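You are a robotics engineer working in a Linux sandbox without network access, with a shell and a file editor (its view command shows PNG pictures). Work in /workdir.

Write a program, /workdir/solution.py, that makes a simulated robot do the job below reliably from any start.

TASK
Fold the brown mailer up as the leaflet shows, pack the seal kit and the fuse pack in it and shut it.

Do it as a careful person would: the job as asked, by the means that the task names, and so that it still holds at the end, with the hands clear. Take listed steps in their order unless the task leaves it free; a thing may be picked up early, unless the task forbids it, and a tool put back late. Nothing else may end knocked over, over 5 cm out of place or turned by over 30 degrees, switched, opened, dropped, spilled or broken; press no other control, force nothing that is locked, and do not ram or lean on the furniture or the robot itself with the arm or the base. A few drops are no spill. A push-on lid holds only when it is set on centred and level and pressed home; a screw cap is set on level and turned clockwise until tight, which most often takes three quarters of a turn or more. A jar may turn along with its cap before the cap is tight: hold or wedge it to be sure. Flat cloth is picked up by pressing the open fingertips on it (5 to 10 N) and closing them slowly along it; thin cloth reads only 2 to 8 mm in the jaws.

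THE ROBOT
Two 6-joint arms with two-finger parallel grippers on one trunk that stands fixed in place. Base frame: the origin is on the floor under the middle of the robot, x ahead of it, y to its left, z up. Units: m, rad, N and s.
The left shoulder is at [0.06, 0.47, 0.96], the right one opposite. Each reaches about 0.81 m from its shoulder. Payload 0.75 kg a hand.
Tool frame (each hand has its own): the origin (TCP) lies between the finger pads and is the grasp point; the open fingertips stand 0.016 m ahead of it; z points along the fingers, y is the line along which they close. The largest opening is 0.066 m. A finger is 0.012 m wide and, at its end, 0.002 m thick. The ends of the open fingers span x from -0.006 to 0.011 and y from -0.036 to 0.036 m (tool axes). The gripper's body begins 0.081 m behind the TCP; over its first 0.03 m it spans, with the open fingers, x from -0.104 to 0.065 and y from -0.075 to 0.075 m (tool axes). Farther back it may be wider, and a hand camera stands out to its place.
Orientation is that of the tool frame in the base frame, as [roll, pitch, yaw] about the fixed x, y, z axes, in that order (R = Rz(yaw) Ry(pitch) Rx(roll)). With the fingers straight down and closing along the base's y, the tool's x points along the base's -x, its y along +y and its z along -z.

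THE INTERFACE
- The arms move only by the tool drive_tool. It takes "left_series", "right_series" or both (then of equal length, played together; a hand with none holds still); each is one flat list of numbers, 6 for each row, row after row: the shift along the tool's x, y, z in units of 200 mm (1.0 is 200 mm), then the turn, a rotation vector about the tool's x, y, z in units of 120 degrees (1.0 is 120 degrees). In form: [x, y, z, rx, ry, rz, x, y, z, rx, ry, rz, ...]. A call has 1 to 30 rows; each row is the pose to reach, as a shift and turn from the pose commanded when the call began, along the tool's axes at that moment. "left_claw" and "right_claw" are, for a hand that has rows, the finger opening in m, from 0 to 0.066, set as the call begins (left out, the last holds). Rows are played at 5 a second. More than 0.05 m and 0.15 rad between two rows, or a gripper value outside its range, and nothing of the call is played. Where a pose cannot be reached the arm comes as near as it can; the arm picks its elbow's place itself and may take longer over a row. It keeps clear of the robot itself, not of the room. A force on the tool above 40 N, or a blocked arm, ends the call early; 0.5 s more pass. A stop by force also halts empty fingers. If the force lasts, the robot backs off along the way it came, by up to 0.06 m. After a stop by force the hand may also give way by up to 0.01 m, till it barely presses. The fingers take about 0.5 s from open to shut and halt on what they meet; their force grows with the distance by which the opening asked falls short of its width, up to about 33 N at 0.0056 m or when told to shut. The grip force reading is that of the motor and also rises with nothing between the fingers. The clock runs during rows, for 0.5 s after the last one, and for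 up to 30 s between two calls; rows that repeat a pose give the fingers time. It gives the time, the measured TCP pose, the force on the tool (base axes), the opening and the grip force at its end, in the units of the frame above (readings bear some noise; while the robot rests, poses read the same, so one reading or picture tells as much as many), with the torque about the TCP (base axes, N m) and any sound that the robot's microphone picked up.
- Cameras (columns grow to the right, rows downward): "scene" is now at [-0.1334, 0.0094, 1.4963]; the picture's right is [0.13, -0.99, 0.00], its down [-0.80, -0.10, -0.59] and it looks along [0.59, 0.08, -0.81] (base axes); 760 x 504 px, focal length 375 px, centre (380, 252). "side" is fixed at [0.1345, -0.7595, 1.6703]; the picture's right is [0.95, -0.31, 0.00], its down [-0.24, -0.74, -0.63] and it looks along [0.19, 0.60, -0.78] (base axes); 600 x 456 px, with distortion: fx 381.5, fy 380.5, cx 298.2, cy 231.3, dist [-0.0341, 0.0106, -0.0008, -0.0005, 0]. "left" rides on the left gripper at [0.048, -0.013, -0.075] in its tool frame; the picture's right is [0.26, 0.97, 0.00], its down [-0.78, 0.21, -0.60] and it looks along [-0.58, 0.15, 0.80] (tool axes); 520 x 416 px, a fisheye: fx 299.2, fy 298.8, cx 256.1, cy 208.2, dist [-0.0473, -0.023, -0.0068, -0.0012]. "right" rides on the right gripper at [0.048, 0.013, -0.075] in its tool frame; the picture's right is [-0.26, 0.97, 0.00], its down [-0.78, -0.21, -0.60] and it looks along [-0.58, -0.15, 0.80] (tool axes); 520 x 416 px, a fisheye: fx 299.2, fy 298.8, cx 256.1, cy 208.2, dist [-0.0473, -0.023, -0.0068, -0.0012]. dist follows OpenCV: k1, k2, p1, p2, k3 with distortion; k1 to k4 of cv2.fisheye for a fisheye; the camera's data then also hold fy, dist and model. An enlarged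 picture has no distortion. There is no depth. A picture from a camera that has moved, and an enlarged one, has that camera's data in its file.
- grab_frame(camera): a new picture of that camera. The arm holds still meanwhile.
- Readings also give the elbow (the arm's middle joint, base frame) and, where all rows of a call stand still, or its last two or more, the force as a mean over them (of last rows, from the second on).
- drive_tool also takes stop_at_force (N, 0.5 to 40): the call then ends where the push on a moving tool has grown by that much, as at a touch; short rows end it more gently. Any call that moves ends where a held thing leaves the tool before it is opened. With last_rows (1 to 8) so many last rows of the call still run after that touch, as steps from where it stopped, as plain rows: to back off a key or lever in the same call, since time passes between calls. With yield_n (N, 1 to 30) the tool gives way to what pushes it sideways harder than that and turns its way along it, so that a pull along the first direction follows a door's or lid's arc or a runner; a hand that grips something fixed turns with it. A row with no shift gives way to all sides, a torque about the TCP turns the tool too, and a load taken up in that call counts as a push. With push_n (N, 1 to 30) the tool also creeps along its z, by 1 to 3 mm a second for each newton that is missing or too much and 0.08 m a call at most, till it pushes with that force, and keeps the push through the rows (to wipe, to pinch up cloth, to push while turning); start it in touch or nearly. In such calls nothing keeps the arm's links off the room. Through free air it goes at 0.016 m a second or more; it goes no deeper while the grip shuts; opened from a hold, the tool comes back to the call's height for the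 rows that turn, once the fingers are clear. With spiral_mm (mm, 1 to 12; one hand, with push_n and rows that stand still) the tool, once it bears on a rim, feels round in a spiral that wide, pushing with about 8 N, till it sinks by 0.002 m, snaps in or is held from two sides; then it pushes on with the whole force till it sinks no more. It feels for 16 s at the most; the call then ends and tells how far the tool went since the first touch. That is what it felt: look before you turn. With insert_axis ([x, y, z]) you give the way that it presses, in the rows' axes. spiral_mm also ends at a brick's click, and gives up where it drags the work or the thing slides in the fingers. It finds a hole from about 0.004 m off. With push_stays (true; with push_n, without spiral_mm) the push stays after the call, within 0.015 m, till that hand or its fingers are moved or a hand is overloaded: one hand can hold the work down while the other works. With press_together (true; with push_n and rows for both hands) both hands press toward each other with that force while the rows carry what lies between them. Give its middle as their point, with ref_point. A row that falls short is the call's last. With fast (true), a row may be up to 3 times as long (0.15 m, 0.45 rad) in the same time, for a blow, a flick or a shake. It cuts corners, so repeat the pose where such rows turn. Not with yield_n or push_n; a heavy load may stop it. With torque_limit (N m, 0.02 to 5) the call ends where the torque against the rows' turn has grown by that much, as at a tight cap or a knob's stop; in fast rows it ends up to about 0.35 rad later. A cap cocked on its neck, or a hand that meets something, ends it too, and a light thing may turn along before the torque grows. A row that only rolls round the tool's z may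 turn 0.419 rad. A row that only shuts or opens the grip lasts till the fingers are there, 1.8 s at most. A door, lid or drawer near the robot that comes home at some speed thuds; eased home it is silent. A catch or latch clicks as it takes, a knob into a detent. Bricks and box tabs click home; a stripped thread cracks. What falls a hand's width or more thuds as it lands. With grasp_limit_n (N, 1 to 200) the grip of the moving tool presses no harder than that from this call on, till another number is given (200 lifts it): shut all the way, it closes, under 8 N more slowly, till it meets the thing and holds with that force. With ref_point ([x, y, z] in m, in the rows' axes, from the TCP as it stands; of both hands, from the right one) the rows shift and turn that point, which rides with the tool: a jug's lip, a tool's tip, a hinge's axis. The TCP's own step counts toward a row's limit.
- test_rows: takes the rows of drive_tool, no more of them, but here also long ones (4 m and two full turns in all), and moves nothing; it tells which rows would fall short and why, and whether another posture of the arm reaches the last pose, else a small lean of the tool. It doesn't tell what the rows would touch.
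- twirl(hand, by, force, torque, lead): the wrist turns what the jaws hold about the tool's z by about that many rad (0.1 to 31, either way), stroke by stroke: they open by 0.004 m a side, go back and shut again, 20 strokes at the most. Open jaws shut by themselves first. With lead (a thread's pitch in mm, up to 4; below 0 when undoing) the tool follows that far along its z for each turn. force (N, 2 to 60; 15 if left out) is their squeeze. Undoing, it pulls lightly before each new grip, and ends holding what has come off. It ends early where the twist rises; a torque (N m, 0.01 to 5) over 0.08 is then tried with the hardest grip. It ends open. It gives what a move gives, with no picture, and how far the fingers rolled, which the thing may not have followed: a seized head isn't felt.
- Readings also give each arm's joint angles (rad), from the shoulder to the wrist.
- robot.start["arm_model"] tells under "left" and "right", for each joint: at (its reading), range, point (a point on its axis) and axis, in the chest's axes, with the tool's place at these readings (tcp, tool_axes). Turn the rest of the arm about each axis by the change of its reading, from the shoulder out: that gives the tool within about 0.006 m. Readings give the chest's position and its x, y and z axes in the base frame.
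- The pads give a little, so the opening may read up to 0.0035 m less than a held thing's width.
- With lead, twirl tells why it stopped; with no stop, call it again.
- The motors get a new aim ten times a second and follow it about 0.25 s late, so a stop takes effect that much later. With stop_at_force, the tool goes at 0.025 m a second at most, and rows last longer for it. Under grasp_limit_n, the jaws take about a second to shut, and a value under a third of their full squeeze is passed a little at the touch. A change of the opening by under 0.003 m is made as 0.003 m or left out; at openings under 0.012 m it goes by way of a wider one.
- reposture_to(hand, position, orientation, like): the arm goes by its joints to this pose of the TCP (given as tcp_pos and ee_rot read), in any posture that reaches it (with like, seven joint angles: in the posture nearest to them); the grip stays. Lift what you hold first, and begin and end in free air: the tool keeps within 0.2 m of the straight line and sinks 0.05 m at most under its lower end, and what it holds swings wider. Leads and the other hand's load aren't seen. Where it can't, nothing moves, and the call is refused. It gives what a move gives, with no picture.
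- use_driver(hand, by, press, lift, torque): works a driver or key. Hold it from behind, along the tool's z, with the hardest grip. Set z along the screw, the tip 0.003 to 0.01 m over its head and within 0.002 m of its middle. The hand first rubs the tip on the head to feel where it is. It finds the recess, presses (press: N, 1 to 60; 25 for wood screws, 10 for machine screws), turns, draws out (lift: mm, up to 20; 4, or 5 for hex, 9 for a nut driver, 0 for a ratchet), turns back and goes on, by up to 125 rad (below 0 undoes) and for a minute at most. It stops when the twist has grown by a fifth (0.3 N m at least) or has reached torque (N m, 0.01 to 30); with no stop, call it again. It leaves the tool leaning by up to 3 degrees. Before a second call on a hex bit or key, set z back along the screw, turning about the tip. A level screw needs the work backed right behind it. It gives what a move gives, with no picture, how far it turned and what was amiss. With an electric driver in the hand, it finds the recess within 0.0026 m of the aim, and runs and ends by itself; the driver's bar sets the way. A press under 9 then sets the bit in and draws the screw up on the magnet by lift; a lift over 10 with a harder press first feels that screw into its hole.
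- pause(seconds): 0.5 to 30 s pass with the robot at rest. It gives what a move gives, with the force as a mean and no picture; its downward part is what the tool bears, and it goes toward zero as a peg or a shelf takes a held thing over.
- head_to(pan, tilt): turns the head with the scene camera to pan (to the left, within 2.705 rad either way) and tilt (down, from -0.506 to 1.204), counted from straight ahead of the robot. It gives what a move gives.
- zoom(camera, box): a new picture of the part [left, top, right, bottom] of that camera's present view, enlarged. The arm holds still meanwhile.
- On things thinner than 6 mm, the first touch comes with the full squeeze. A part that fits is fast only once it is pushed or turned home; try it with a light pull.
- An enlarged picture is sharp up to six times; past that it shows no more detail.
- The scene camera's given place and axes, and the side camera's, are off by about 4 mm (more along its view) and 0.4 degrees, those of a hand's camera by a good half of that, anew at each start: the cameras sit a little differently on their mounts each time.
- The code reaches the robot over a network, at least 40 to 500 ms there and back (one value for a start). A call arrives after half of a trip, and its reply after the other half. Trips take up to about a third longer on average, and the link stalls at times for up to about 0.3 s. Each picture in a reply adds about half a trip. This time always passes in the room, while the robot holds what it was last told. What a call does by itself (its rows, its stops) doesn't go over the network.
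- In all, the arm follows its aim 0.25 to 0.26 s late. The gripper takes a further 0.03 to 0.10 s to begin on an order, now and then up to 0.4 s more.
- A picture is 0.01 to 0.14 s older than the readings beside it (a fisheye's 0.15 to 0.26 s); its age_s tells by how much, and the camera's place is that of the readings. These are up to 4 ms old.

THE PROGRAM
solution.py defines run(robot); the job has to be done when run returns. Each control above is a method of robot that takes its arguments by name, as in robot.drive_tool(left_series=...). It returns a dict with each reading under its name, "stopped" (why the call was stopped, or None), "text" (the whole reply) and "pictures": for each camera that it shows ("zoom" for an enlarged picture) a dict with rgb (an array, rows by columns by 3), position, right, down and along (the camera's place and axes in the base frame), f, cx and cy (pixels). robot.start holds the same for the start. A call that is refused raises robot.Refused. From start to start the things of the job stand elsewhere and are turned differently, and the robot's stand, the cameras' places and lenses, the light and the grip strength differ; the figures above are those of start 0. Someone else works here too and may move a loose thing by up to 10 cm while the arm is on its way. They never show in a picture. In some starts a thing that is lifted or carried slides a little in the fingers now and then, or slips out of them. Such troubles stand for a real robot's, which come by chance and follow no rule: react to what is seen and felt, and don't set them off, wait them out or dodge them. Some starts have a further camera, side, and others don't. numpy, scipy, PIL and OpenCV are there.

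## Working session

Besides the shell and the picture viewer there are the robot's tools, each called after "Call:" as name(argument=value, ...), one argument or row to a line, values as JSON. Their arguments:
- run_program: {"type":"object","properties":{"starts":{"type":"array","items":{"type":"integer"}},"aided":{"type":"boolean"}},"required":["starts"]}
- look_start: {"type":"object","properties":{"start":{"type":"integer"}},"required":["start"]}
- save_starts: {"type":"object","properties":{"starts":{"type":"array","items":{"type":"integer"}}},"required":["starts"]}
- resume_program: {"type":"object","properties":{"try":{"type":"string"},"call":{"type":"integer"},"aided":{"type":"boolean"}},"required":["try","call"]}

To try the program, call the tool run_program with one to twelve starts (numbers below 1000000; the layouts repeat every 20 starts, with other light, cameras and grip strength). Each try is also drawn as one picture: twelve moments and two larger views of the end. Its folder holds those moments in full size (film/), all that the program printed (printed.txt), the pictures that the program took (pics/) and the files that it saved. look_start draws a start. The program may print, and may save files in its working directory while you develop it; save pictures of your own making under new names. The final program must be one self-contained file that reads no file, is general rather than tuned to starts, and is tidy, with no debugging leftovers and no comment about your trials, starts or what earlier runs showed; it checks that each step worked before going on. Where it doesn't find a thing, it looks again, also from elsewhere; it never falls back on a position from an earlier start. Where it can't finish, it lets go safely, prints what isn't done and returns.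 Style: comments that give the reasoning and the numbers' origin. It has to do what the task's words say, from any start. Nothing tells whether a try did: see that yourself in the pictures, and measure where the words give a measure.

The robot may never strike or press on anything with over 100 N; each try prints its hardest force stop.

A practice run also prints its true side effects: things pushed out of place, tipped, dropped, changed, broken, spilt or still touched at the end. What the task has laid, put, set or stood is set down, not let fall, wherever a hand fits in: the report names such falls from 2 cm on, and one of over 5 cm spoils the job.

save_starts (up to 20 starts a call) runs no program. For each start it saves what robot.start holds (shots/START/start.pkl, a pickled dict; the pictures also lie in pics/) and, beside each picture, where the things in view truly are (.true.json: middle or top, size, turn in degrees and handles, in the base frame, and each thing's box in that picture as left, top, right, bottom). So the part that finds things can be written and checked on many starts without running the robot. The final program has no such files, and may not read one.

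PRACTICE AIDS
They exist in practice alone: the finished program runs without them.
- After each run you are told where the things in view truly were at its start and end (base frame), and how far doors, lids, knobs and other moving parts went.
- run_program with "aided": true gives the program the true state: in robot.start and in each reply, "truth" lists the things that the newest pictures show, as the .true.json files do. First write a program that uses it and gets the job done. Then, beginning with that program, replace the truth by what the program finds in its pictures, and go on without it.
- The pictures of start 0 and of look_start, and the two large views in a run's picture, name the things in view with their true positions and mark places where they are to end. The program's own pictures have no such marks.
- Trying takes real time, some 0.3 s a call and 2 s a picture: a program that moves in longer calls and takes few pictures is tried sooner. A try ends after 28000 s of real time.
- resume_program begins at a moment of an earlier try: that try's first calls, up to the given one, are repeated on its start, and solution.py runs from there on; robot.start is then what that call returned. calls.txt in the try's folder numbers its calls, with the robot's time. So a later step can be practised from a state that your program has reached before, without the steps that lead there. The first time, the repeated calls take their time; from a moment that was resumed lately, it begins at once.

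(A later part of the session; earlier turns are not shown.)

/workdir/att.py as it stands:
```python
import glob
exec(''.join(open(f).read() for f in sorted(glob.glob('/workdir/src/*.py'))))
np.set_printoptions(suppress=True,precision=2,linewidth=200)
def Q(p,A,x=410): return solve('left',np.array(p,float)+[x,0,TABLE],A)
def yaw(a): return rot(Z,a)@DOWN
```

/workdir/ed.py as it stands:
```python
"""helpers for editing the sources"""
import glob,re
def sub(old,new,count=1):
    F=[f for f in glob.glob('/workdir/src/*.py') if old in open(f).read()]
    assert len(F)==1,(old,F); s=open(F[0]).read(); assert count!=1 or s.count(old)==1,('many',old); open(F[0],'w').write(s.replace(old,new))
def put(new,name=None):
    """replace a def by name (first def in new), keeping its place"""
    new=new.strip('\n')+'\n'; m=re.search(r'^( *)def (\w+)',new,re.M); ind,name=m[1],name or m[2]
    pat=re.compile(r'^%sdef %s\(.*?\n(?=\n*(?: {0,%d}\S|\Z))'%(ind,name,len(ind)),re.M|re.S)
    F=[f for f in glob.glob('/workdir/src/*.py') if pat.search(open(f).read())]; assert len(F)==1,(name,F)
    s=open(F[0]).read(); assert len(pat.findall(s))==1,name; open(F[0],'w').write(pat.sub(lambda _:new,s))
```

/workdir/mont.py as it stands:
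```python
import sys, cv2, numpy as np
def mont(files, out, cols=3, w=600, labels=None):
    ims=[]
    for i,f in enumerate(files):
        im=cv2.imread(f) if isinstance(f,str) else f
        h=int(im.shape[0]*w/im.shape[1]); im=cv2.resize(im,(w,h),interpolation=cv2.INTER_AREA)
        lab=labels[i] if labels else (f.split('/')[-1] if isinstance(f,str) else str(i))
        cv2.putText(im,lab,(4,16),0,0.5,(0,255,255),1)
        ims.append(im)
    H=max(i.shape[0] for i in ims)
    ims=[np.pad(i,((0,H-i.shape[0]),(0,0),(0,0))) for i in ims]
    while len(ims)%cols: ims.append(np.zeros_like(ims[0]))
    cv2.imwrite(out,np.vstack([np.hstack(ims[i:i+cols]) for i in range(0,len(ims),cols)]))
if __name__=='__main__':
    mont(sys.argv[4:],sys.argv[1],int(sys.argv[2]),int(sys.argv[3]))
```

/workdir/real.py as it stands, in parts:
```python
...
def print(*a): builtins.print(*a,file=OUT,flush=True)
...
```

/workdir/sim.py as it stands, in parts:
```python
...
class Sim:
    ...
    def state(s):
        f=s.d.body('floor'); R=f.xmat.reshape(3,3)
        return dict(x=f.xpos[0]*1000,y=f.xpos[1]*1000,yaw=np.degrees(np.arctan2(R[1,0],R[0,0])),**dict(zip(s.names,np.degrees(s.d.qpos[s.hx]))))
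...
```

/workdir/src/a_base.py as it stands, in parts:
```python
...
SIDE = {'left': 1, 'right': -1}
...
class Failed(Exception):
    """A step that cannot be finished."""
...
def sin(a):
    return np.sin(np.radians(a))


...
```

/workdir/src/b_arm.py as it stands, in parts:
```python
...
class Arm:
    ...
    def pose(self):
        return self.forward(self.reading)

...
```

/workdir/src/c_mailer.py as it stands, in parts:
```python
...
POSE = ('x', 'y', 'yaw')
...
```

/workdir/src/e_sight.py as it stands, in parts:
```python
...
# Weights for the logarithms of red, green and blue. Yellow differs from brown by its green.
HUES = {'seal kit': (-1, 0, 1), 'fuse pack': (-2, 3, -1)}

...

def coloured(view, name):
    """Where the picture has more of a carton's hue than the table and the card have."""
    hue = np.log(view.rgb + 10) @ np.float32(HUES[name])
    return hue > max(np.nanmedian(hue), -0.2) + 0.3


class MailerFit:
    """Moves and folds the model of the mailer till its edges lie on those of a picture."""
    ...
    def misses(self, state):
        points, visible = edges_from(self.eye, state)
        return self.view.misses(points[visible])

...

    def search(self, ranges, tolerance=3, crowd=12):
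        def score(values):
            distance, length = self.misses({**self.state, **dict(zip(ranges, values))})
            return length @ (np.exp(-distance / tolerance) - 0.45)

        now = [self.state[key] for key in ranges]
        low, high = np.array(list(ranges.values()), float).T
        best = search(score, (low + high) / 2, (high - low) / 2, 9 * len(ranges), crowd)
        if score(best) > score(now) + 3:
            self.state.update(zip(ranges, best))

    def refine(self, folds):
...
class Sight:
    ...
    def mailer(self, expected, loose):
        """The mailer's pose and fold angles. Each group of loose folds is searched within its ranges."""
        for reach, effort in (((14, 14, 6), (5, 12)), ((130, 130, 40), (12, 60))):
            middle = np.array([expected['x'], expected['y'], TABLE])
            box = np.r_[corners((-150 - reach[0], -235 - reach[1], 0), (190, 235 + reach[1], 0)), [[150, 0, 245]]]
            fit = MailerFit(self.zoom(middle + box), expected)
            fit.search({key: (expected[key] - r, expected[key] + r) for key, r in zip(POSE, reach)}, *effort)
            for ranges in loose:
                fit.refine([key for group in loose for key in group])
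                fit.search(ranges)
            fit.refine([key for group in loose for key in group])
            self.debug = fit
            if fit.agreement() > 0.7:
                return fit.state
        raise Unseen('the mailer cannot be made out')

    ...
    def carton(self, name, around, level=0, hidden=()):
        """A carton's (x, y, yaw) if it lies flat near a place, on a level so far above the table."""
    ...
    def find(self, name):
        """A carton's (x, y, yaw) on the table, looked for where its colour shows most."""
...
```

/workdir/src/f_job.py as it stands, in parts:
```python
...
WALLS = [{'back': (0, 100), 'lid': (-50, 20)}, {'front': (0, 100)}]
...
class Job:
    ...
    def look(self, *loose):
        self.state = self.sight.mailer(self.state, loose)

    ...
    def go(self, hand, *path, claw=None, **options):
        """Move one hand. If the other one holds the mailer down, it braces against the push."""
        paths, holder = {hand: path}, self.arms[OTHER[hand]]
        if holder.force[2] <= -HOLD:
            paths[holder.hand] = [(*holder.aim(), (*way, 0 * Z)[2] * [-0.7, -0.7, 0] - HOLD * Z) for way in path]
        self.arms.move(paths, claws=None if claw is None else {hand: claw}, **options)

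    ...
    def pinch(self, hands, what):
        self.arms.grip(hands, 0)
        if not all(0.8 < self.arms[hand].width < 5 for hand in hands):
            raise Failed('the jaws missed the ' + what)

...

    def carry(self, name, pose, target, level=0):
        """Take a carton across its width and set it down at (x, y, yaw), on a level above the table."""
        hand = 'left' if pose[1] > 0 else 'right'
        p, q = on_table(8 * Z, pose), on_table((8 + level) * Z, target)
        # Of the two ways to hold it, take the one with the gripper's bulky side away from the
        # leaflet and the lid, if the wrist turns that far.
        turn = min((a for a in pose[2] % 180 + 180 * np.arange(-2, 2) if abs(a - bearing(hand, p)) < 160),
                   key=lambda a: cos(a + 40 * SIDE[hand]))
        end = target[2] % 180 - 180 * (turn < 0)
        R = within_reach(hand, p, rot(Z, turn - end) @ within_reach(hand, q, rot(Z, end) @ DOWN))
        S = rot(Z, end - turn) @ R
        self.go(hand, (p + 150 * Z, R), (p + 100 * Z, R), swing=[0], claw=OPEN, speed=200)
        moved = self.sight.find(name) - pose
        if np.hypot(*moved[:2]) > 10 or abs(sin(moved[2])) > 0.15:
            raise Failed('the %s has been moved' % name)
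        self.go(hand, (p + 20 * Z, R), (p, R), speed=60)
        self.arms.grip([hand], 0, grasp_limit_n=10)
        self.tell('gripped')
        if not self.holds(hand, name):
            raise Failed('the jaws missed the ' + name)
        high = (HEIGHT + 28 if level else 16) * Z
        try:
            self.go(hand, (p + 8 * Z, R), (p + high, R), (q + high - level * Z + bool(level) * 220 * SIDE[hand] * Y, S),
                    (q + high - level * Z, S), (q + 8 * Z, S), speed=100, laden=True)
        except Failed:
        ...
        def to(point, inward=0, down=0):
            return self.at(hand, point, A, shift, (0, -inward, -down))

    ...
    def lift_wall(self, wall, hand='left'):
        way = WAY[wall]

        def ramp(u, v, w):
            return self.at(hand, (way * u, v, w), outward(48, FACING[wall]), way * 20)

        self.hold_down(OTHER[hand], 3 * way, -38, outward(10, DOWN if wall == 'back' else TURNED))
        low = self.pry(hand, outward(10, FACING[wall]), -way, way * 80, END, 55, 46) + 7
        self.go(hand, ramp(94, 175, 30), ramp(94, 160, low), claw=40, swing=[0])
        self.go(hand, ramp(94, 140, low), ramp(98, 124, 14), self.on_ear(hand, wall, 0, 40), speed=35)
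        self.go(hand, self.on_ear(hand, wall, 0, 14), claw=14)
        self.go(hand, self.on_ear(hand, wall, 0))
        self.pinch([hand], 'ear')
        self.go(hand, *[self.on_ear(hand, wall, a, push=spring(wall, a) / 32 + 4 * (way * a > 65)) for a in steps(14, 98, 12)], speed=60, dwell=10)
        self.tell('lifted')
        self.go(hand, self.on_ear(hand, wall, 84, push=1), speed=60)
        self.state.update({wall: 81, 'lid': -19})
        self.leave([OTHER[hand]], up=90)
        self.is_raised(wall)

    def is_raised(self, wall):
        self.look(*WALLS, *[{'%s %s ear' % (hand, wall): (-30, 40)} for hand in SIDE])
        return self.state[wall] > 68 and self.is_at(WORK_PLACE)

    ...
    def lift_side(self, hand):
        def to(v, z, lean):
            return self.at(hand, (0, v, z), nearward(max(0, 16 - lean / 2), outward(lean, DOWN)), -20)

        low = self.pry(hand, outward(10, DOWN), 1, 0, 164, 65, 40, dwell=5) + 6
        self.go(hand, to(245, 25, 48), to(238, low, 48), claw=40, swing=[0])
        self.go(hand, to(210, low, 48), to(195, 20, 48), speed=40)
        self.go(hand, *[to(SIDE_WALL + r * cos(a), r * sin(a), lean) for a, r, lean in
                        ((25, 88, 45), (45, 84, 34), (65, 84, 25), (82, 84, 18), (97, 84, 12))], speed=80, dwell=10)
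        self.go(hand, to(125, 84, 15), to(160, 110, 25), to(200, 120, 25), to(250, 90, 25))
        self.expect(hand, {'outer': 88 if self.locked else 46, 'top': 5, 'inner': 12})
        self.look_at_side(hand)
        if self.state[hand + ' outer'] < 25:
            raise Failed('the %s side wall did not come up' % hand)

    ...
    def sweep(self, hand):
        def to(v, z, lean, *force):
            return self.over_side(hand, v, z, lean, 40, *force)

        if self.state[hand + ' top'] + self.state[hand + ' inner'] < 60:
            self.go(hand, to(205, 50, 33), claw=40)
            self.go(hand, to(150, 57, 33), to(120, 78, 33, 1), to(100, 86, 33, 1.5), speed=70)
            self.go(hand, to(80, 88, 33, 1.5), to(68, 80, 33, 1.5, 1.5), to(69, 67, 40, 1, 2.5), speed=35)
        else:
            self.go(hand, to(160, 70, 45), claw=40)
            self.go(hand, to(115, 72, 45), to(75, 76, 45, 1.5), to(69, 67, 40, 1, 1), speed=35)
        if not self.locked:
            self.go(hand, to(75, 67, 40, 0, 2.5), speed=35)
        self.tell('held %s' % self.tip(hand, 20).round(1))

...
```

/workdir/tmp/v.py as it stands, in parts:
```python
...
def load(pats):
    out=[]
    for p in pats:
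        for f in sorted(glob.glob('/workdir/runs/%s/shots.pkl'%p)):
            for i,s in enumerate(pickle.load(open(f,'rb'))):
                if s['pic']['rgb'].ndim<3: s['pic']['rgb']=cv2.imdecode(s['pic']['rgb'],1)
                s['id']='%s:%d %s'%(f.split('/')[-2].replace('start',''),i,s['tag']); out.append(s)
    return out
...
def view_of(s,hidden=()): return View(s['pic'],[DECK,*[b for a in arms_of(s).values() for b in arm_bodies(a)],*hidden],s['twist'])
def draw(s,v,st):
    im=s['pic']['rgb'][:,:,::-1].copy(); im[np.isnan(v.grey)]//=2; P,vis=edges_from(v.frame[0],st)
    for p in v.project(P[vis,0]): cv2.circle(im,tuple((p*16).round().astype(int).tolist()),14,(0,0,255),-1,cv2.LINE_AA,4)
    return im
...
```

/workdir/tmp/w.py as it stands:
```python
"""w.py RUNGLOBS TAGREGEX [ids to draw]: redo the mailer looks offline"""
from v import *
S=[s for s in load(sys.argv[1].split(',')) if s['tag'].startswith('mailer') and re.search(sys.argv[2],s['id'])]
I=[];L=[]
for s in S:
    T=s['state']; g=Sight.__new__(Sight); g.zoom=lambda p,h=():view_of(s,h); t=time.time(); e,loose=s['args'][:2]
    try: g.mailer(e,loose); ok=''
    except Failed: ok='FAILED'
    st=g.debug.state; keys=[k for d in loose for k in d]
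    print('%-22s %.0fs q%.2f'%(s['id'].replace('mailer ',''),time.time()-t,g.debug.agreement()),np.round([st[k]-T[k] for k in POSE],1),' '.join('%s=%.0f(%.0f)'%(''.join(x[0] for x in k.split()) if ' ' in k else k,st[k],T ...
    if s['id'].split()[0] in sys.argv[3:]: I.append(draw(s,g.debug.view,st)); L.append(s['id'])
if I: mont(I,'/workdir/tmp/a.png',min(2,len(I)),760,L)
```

```bash
cd /workdir && cp -r src bak/src_080 && cat > tmp/e.py <<'EOF'
from ed import *
put('''
def coloured(view, name):
    """Where the picture has more of a carton's hue than the table and the card have."""
    weights, warm = HUES[name]
    hue = np.log(view.rgb + 10) @ np.float32(weights)
    return (hue > max(np.nanmedian(hue), -0.2) + 0.3) & ((view.warmth > 0) == warm)
''')
sub("HUES = {'seal kit': (-1, 0, 1), 'fuse pack': (-2, 3, -1)}","HUES = {'seal kit': ((-1, 0, 1), False), 'fuse pack': ((-2, 3, -1), True)}")
sub('''            return length @ (np.exp(-distance / tolerance) - 0.45)

        now = [self.state[key] for key in ranges]
        low, high = np.array(list(ranges.values()), float).T
        best = search(score, (low + high) / 2, (high - low) / 2, 9 * len(ranges), crowd)
        if score(best) > score(now) + 3:''','''            return length @ (np.exp(-distance / tolerance) - 0.45) - 0.05 * abs(values - now).sum()

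        now = np.array([self.state[key] for key in ranges])
        low, high = np.array(list(ranges.values()), float).T
        best = search(score, (low + high) / 2, (high - low) / 2, 3 * len(ranges)**2, crowd // len(ranges))
        if score(best) > score(now) + 2:''')
sub("def search(self, ranges, tolerance=3, crowd=12):","def search(self, ranges, tolerance=3, crowd=60):")
sub("(((14, 14, 6), (5, 12)), ((130, 130, 40), (12, 60)))","(((14, 14, 6), (5, 36)), ((130, 130, 40), (12, 180)))")
sub("0.8 < self.arms[hand].width < 5 for","0.8 < self.arms[hand].width < 8 for")
sub("self.go(hand, to(75, 67, 40, 0, 2.5), speed=35)","self.go(hand, to(79, 67, 40, -0.5, 2.5), speed=35)")
sub('''        moved = self.sight.find(name) - pose
        if np.hypot(*moved[:2]) > 10 or abs(sin(moved[2])) > 0.15:
            raise Failed('the %s has been moved' % name)
        self.go(hand, (p + 20 * Z, R), (p, R), speed=60)
''','''        self.confirm(name, pose)
        self.go(hand, (p + 20 * Z, R), (p, R), speed=60)
        self.confirm(name, pose)
''')
sub('''    def carry(self, name''','''    def confirm(self, name, pose):
        now = self.sight.carton(name, pose)
        if now is None or np.hypot(*(now - pose)[:2]) > 15 or abs(sin(now[2] - pose[2])) > 0.2:
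            raise Failed('the %s has been moved' % name)

    def carry(self, name''')
EOF
PYTHONPATH=. python tmp/e.py && cd tmp && (timeout 560 python w.py '080_start15,080_start13,080_start1' 'is_raised' 2>&1 | cut -c1-130 & timeout 560 python w.py '080_start2,080_start5' 'is_locked|fold_ears|lift_side' > o2.txt 2>&1; wait; cut -c1-130 o2.txt)
```

```text
080_15:20 is_raised    5s q0.97 [-0.   0.1  0.3] front=-3(0) 
080_15:21 is_raised    6s q0.97 [0.5 0.3 0.1] front=-10(1) 
080_15:22 is_raised    5s q0.96 [-0.3  0.9  0.2]  
080_15:23 is_raised    4s q0.96 [-0.2  0.9  0.2]  
080_15:24 is_raised    5s q0.93 [1.  0.5 1.2] front=41(80) 
080_15:25 is_raised    5s q0.94 [-0.2  0.3  0.3] lfe=3(11) rfe=5(11) 
080_15:26 is_raised    5s q0.96 [0.4 1.1 0.4]  
080_13:14 is_raised    3s q0.97 [-0.2 -0.8  0. ] front=-4(0) 
080_13:15 is_raised    3s q0.95 [ 0.5 -0.8 -0.6] front=-7(0) 
080_13:16 is_raised    3s q0.96 [-0.5 -0.9 -0.1]  
080_13:17 is_raised    3s q0.96 [-0.4 -0.9 -0.1]  
080_13:18 is_raised    3s q0.94 [ 1.1 -1.3  0.5] front=85(80) 
080_13:19 is_raised    3s q0.96 [ 0.3 -1.1 -0.1]  
080_1:20 is_raised     4s q0.97 [ 0.5  0.2 -0. ] front=-3(0) 
080_1:21 is_raised     6s q0.96 [ 0.8 -0.   0.1] front=-8(0) 
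080_1:22 is_raised     5s q0.97 [0.4 0.8 0. ]  
080_1:23 is_raised     5s q0.97 [0.5 0.8 0. ]  
080_1:24 is_raised     4s q0.95 [1.3 0.2 1.3] front=86(80) 
080_1:25 is_raised     5s q0.97 [-0.2  1.1  0.1]  
080_2:20 is_locked     6s q0.97 [-0.4  0.3 -0.2]  
080_2:21 fold_ears     8s q0.97 [-0.3  0.4 -0. ] lfe=70(74) 
080_2:22 lift_side     6s q0.96 [-0.3  0.4 -0.2] lid=-14(-18) lfe=71(74) 
080_2:23 is_locked     3s q0.96 [ 0.4  0.4 -0.1] lid=-24(-18) 
080_2:24 is_locked     6s q0.96 [0.5 0.2 0.2]  
080_2:25 fold_ears     5s q0.95 [ 0.2 -0.2  0.2]  
080_2:26 lift_side     4s q0.94 [ 0.2 -0.4  0.2] ro=46(90) 
080_2:27 is_locked     2s q0.96 [ 0.2 -0.5  0.2]  
080_5:20 is_locked     5s q0.96 [ 0.2 -0.5 -0.5]  
080_5:21 fold_ears     5s q0.96 [ 0.1 -0.6 -0.4] lfe=70(74) 
080_5:22 lift_side     5s q0.94 [ 0.1 -0.6 -0.5] lfe=71(74) 
080_5:23 is_locked     2s q0.94 [ 0.4 -0.1 -0.4]  
080_5:24 is_locked     4s q0.94 [ 0.5 -0.1 -0.3]  
080_5:25 fold_ears     5s q0.95 [ 0.5  0.  -0.5]  
080_5:26 lift_side     4s q0.95 [ 0.4 -0.4 -0.3] ro=46(90) 
080_5:27 is_locked     2s q0.95 [-0.4 -0.4 -0.2]  
```

```bash
cd /workdir/tmp && cat > sc.py <<'EOF'
from v import *
S={s['id'].split()[0]:s for s in load(sys.argv[1].split(','))}
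I=[];L=[]
for a in sys.argv[2:]:
    i,key=a.split('='); key=key.replace('_',' '); s=S[i]; v=view_of(s); f=MailerFit(v,s['state']); f.refine([key]); st=f.state
    def score(a):
        d,l=f.misses({**st,key:a}); return l@(np.exp(-d/3)-.45)
    print(i,key,'%.0f'%s['state'][key],np.round([st[k]-s['state'][k] for k in POSE],1),' '.join('%d:%.0f'%(a,max(score(a+e) for e in(-2,0,2))-score(st[key])) for a in range(0,100,6)))
    I.append(draw(s,v,st)); L.append(i)
mont(I,'/workdir/tmp/a.png',2,760,L)
EOF
python sc.py 080_start15,080_start2 080_15:24=front 080_2:26=right_outer 080_2:27=right_outer 080_15:23=front
```

```text
080_15:24 front 80 [2.6 0.6 1.4] 0:-74 6:-73 12:-72 18:-64 24:-63 30:-58 36:-24 42:-14 48:-16 54:-18 60:-12 66:-44 72:-47 78:-26 84:-5 90:-25 96:-45
080_2:26 right outer 90 [ 0.3  0.4 -0. ] 0:-25 6:-26 12:-27 18:-25 24:-24 30:-20 36:-15 42:20 48:40 54:-12 60:-19 66:-13 72:-12 78:-16 84:-10 90:-1 96:-10
080_2:27 right outer 90 [0. 0. 0.] 0:-55 6:-55 12:-55 18:-55 24:-55 30:-61 36:-65 42:-64 48:-63 54:-60 60:-59 66:-57 72:-50 78:-33 84:-24 90:-14 96:-16
080_15:23 front 1 [-0.2  0.9  0.2] 0:-5 6:-33 12:-64 18:-93 24:-97 30:-98 36:-99 42:-101 48:-97 54:-79 60:-67 66:-96 72:-97 78:-100 84:-101 90:-101 96:-105
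```

View /workdir/tmp/a.png

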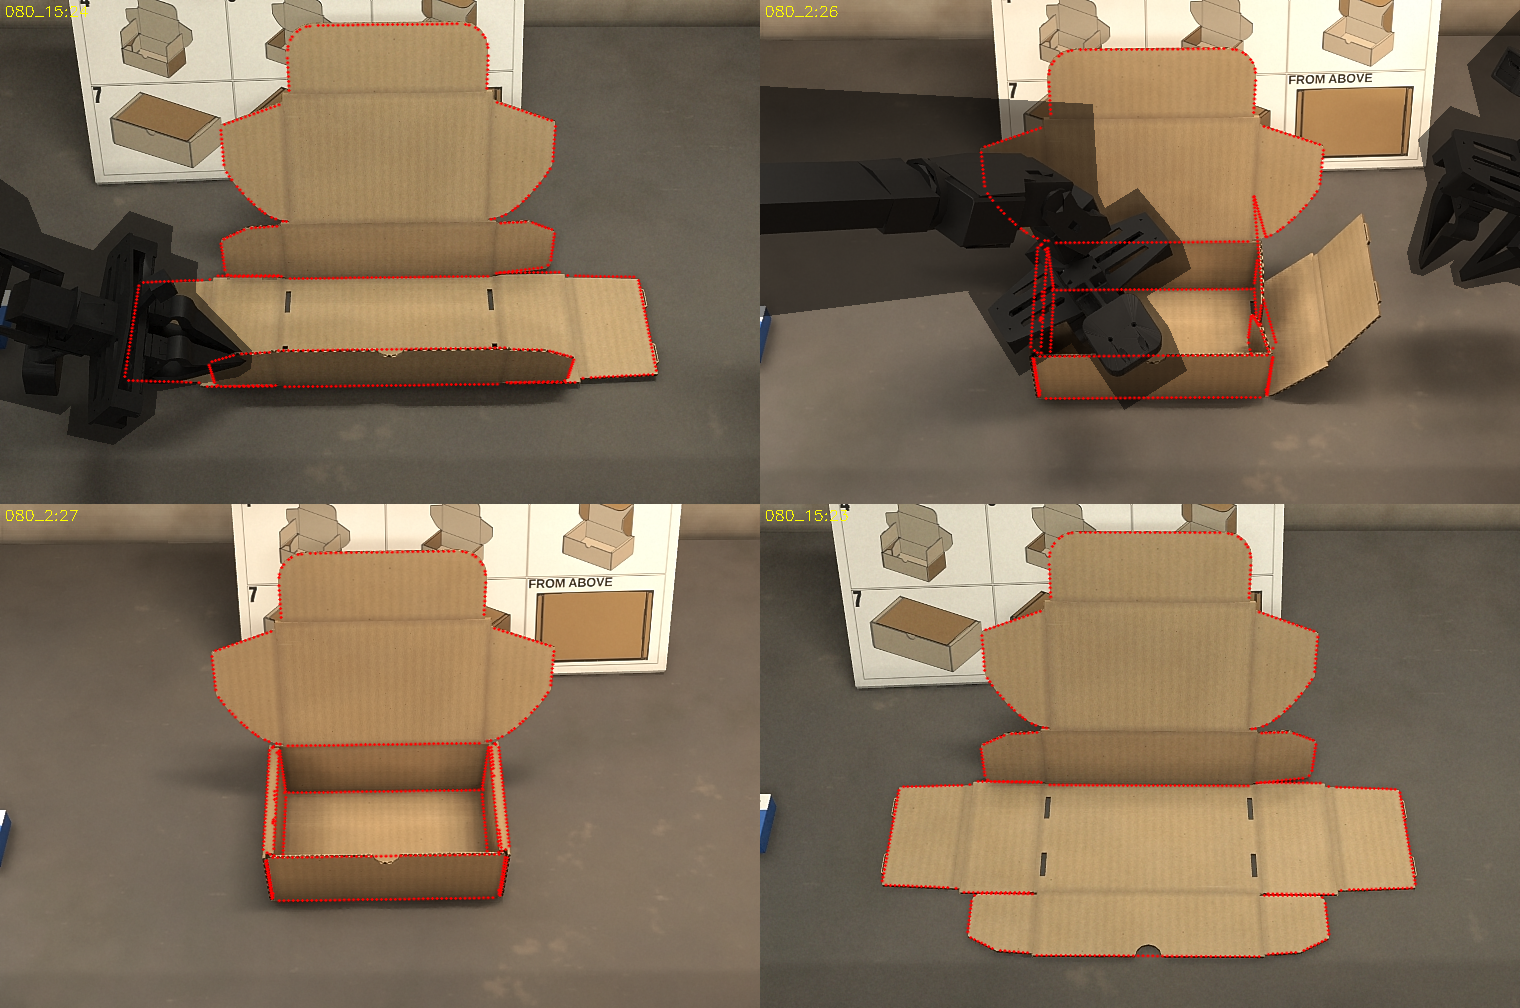

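```bash
cd /workdir && cat > tmp/e.py <<'EOF'
from ed import *
sub("{'outer': 88 if self.locked else 46,","{'outer': 46,")
sub('''        self.is_raised(wall)

    def is_raised(self, wall):
        self.look(*WALLS, *[{'%s %s ear' % (hand, wall): (-30, 40)} for hand in SIDE])
''','''        self.look_at_wall(wall, {wall: (70, 92), 'lid': (-50, 20)})

    def look_at_wall(self, wall, *loose):
        self.look(*loose, *[{'%s %s ear' % (hand, wall): (-30, 40)} for hand in SIDE])

    def is_raised(self, wall):
        self.look_at_wall(wall, *WALLS)
''')
EOF
PYTHONPATH=. python tmp/e.py && python real.py "todo()" && cat > sm.sh <<'EOF'
#!/bin/bash
# sm.sh [pattern]: short summary of the newest run
cd /workdir; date; N=$(ls runs | sort -V | tail -1 | cut -d_ -f1)
for D in runs/${N}_*; do echo "== $D"; grep -E "Trouble|GAVE|ALL DONE|EXIT|Error${1:+|$1}" $D/log.txt | sed 's/ [0-9]*s / /' | cut -c1-130 | head -${2:-14}; done
EOF
```

```text
(no output)
```

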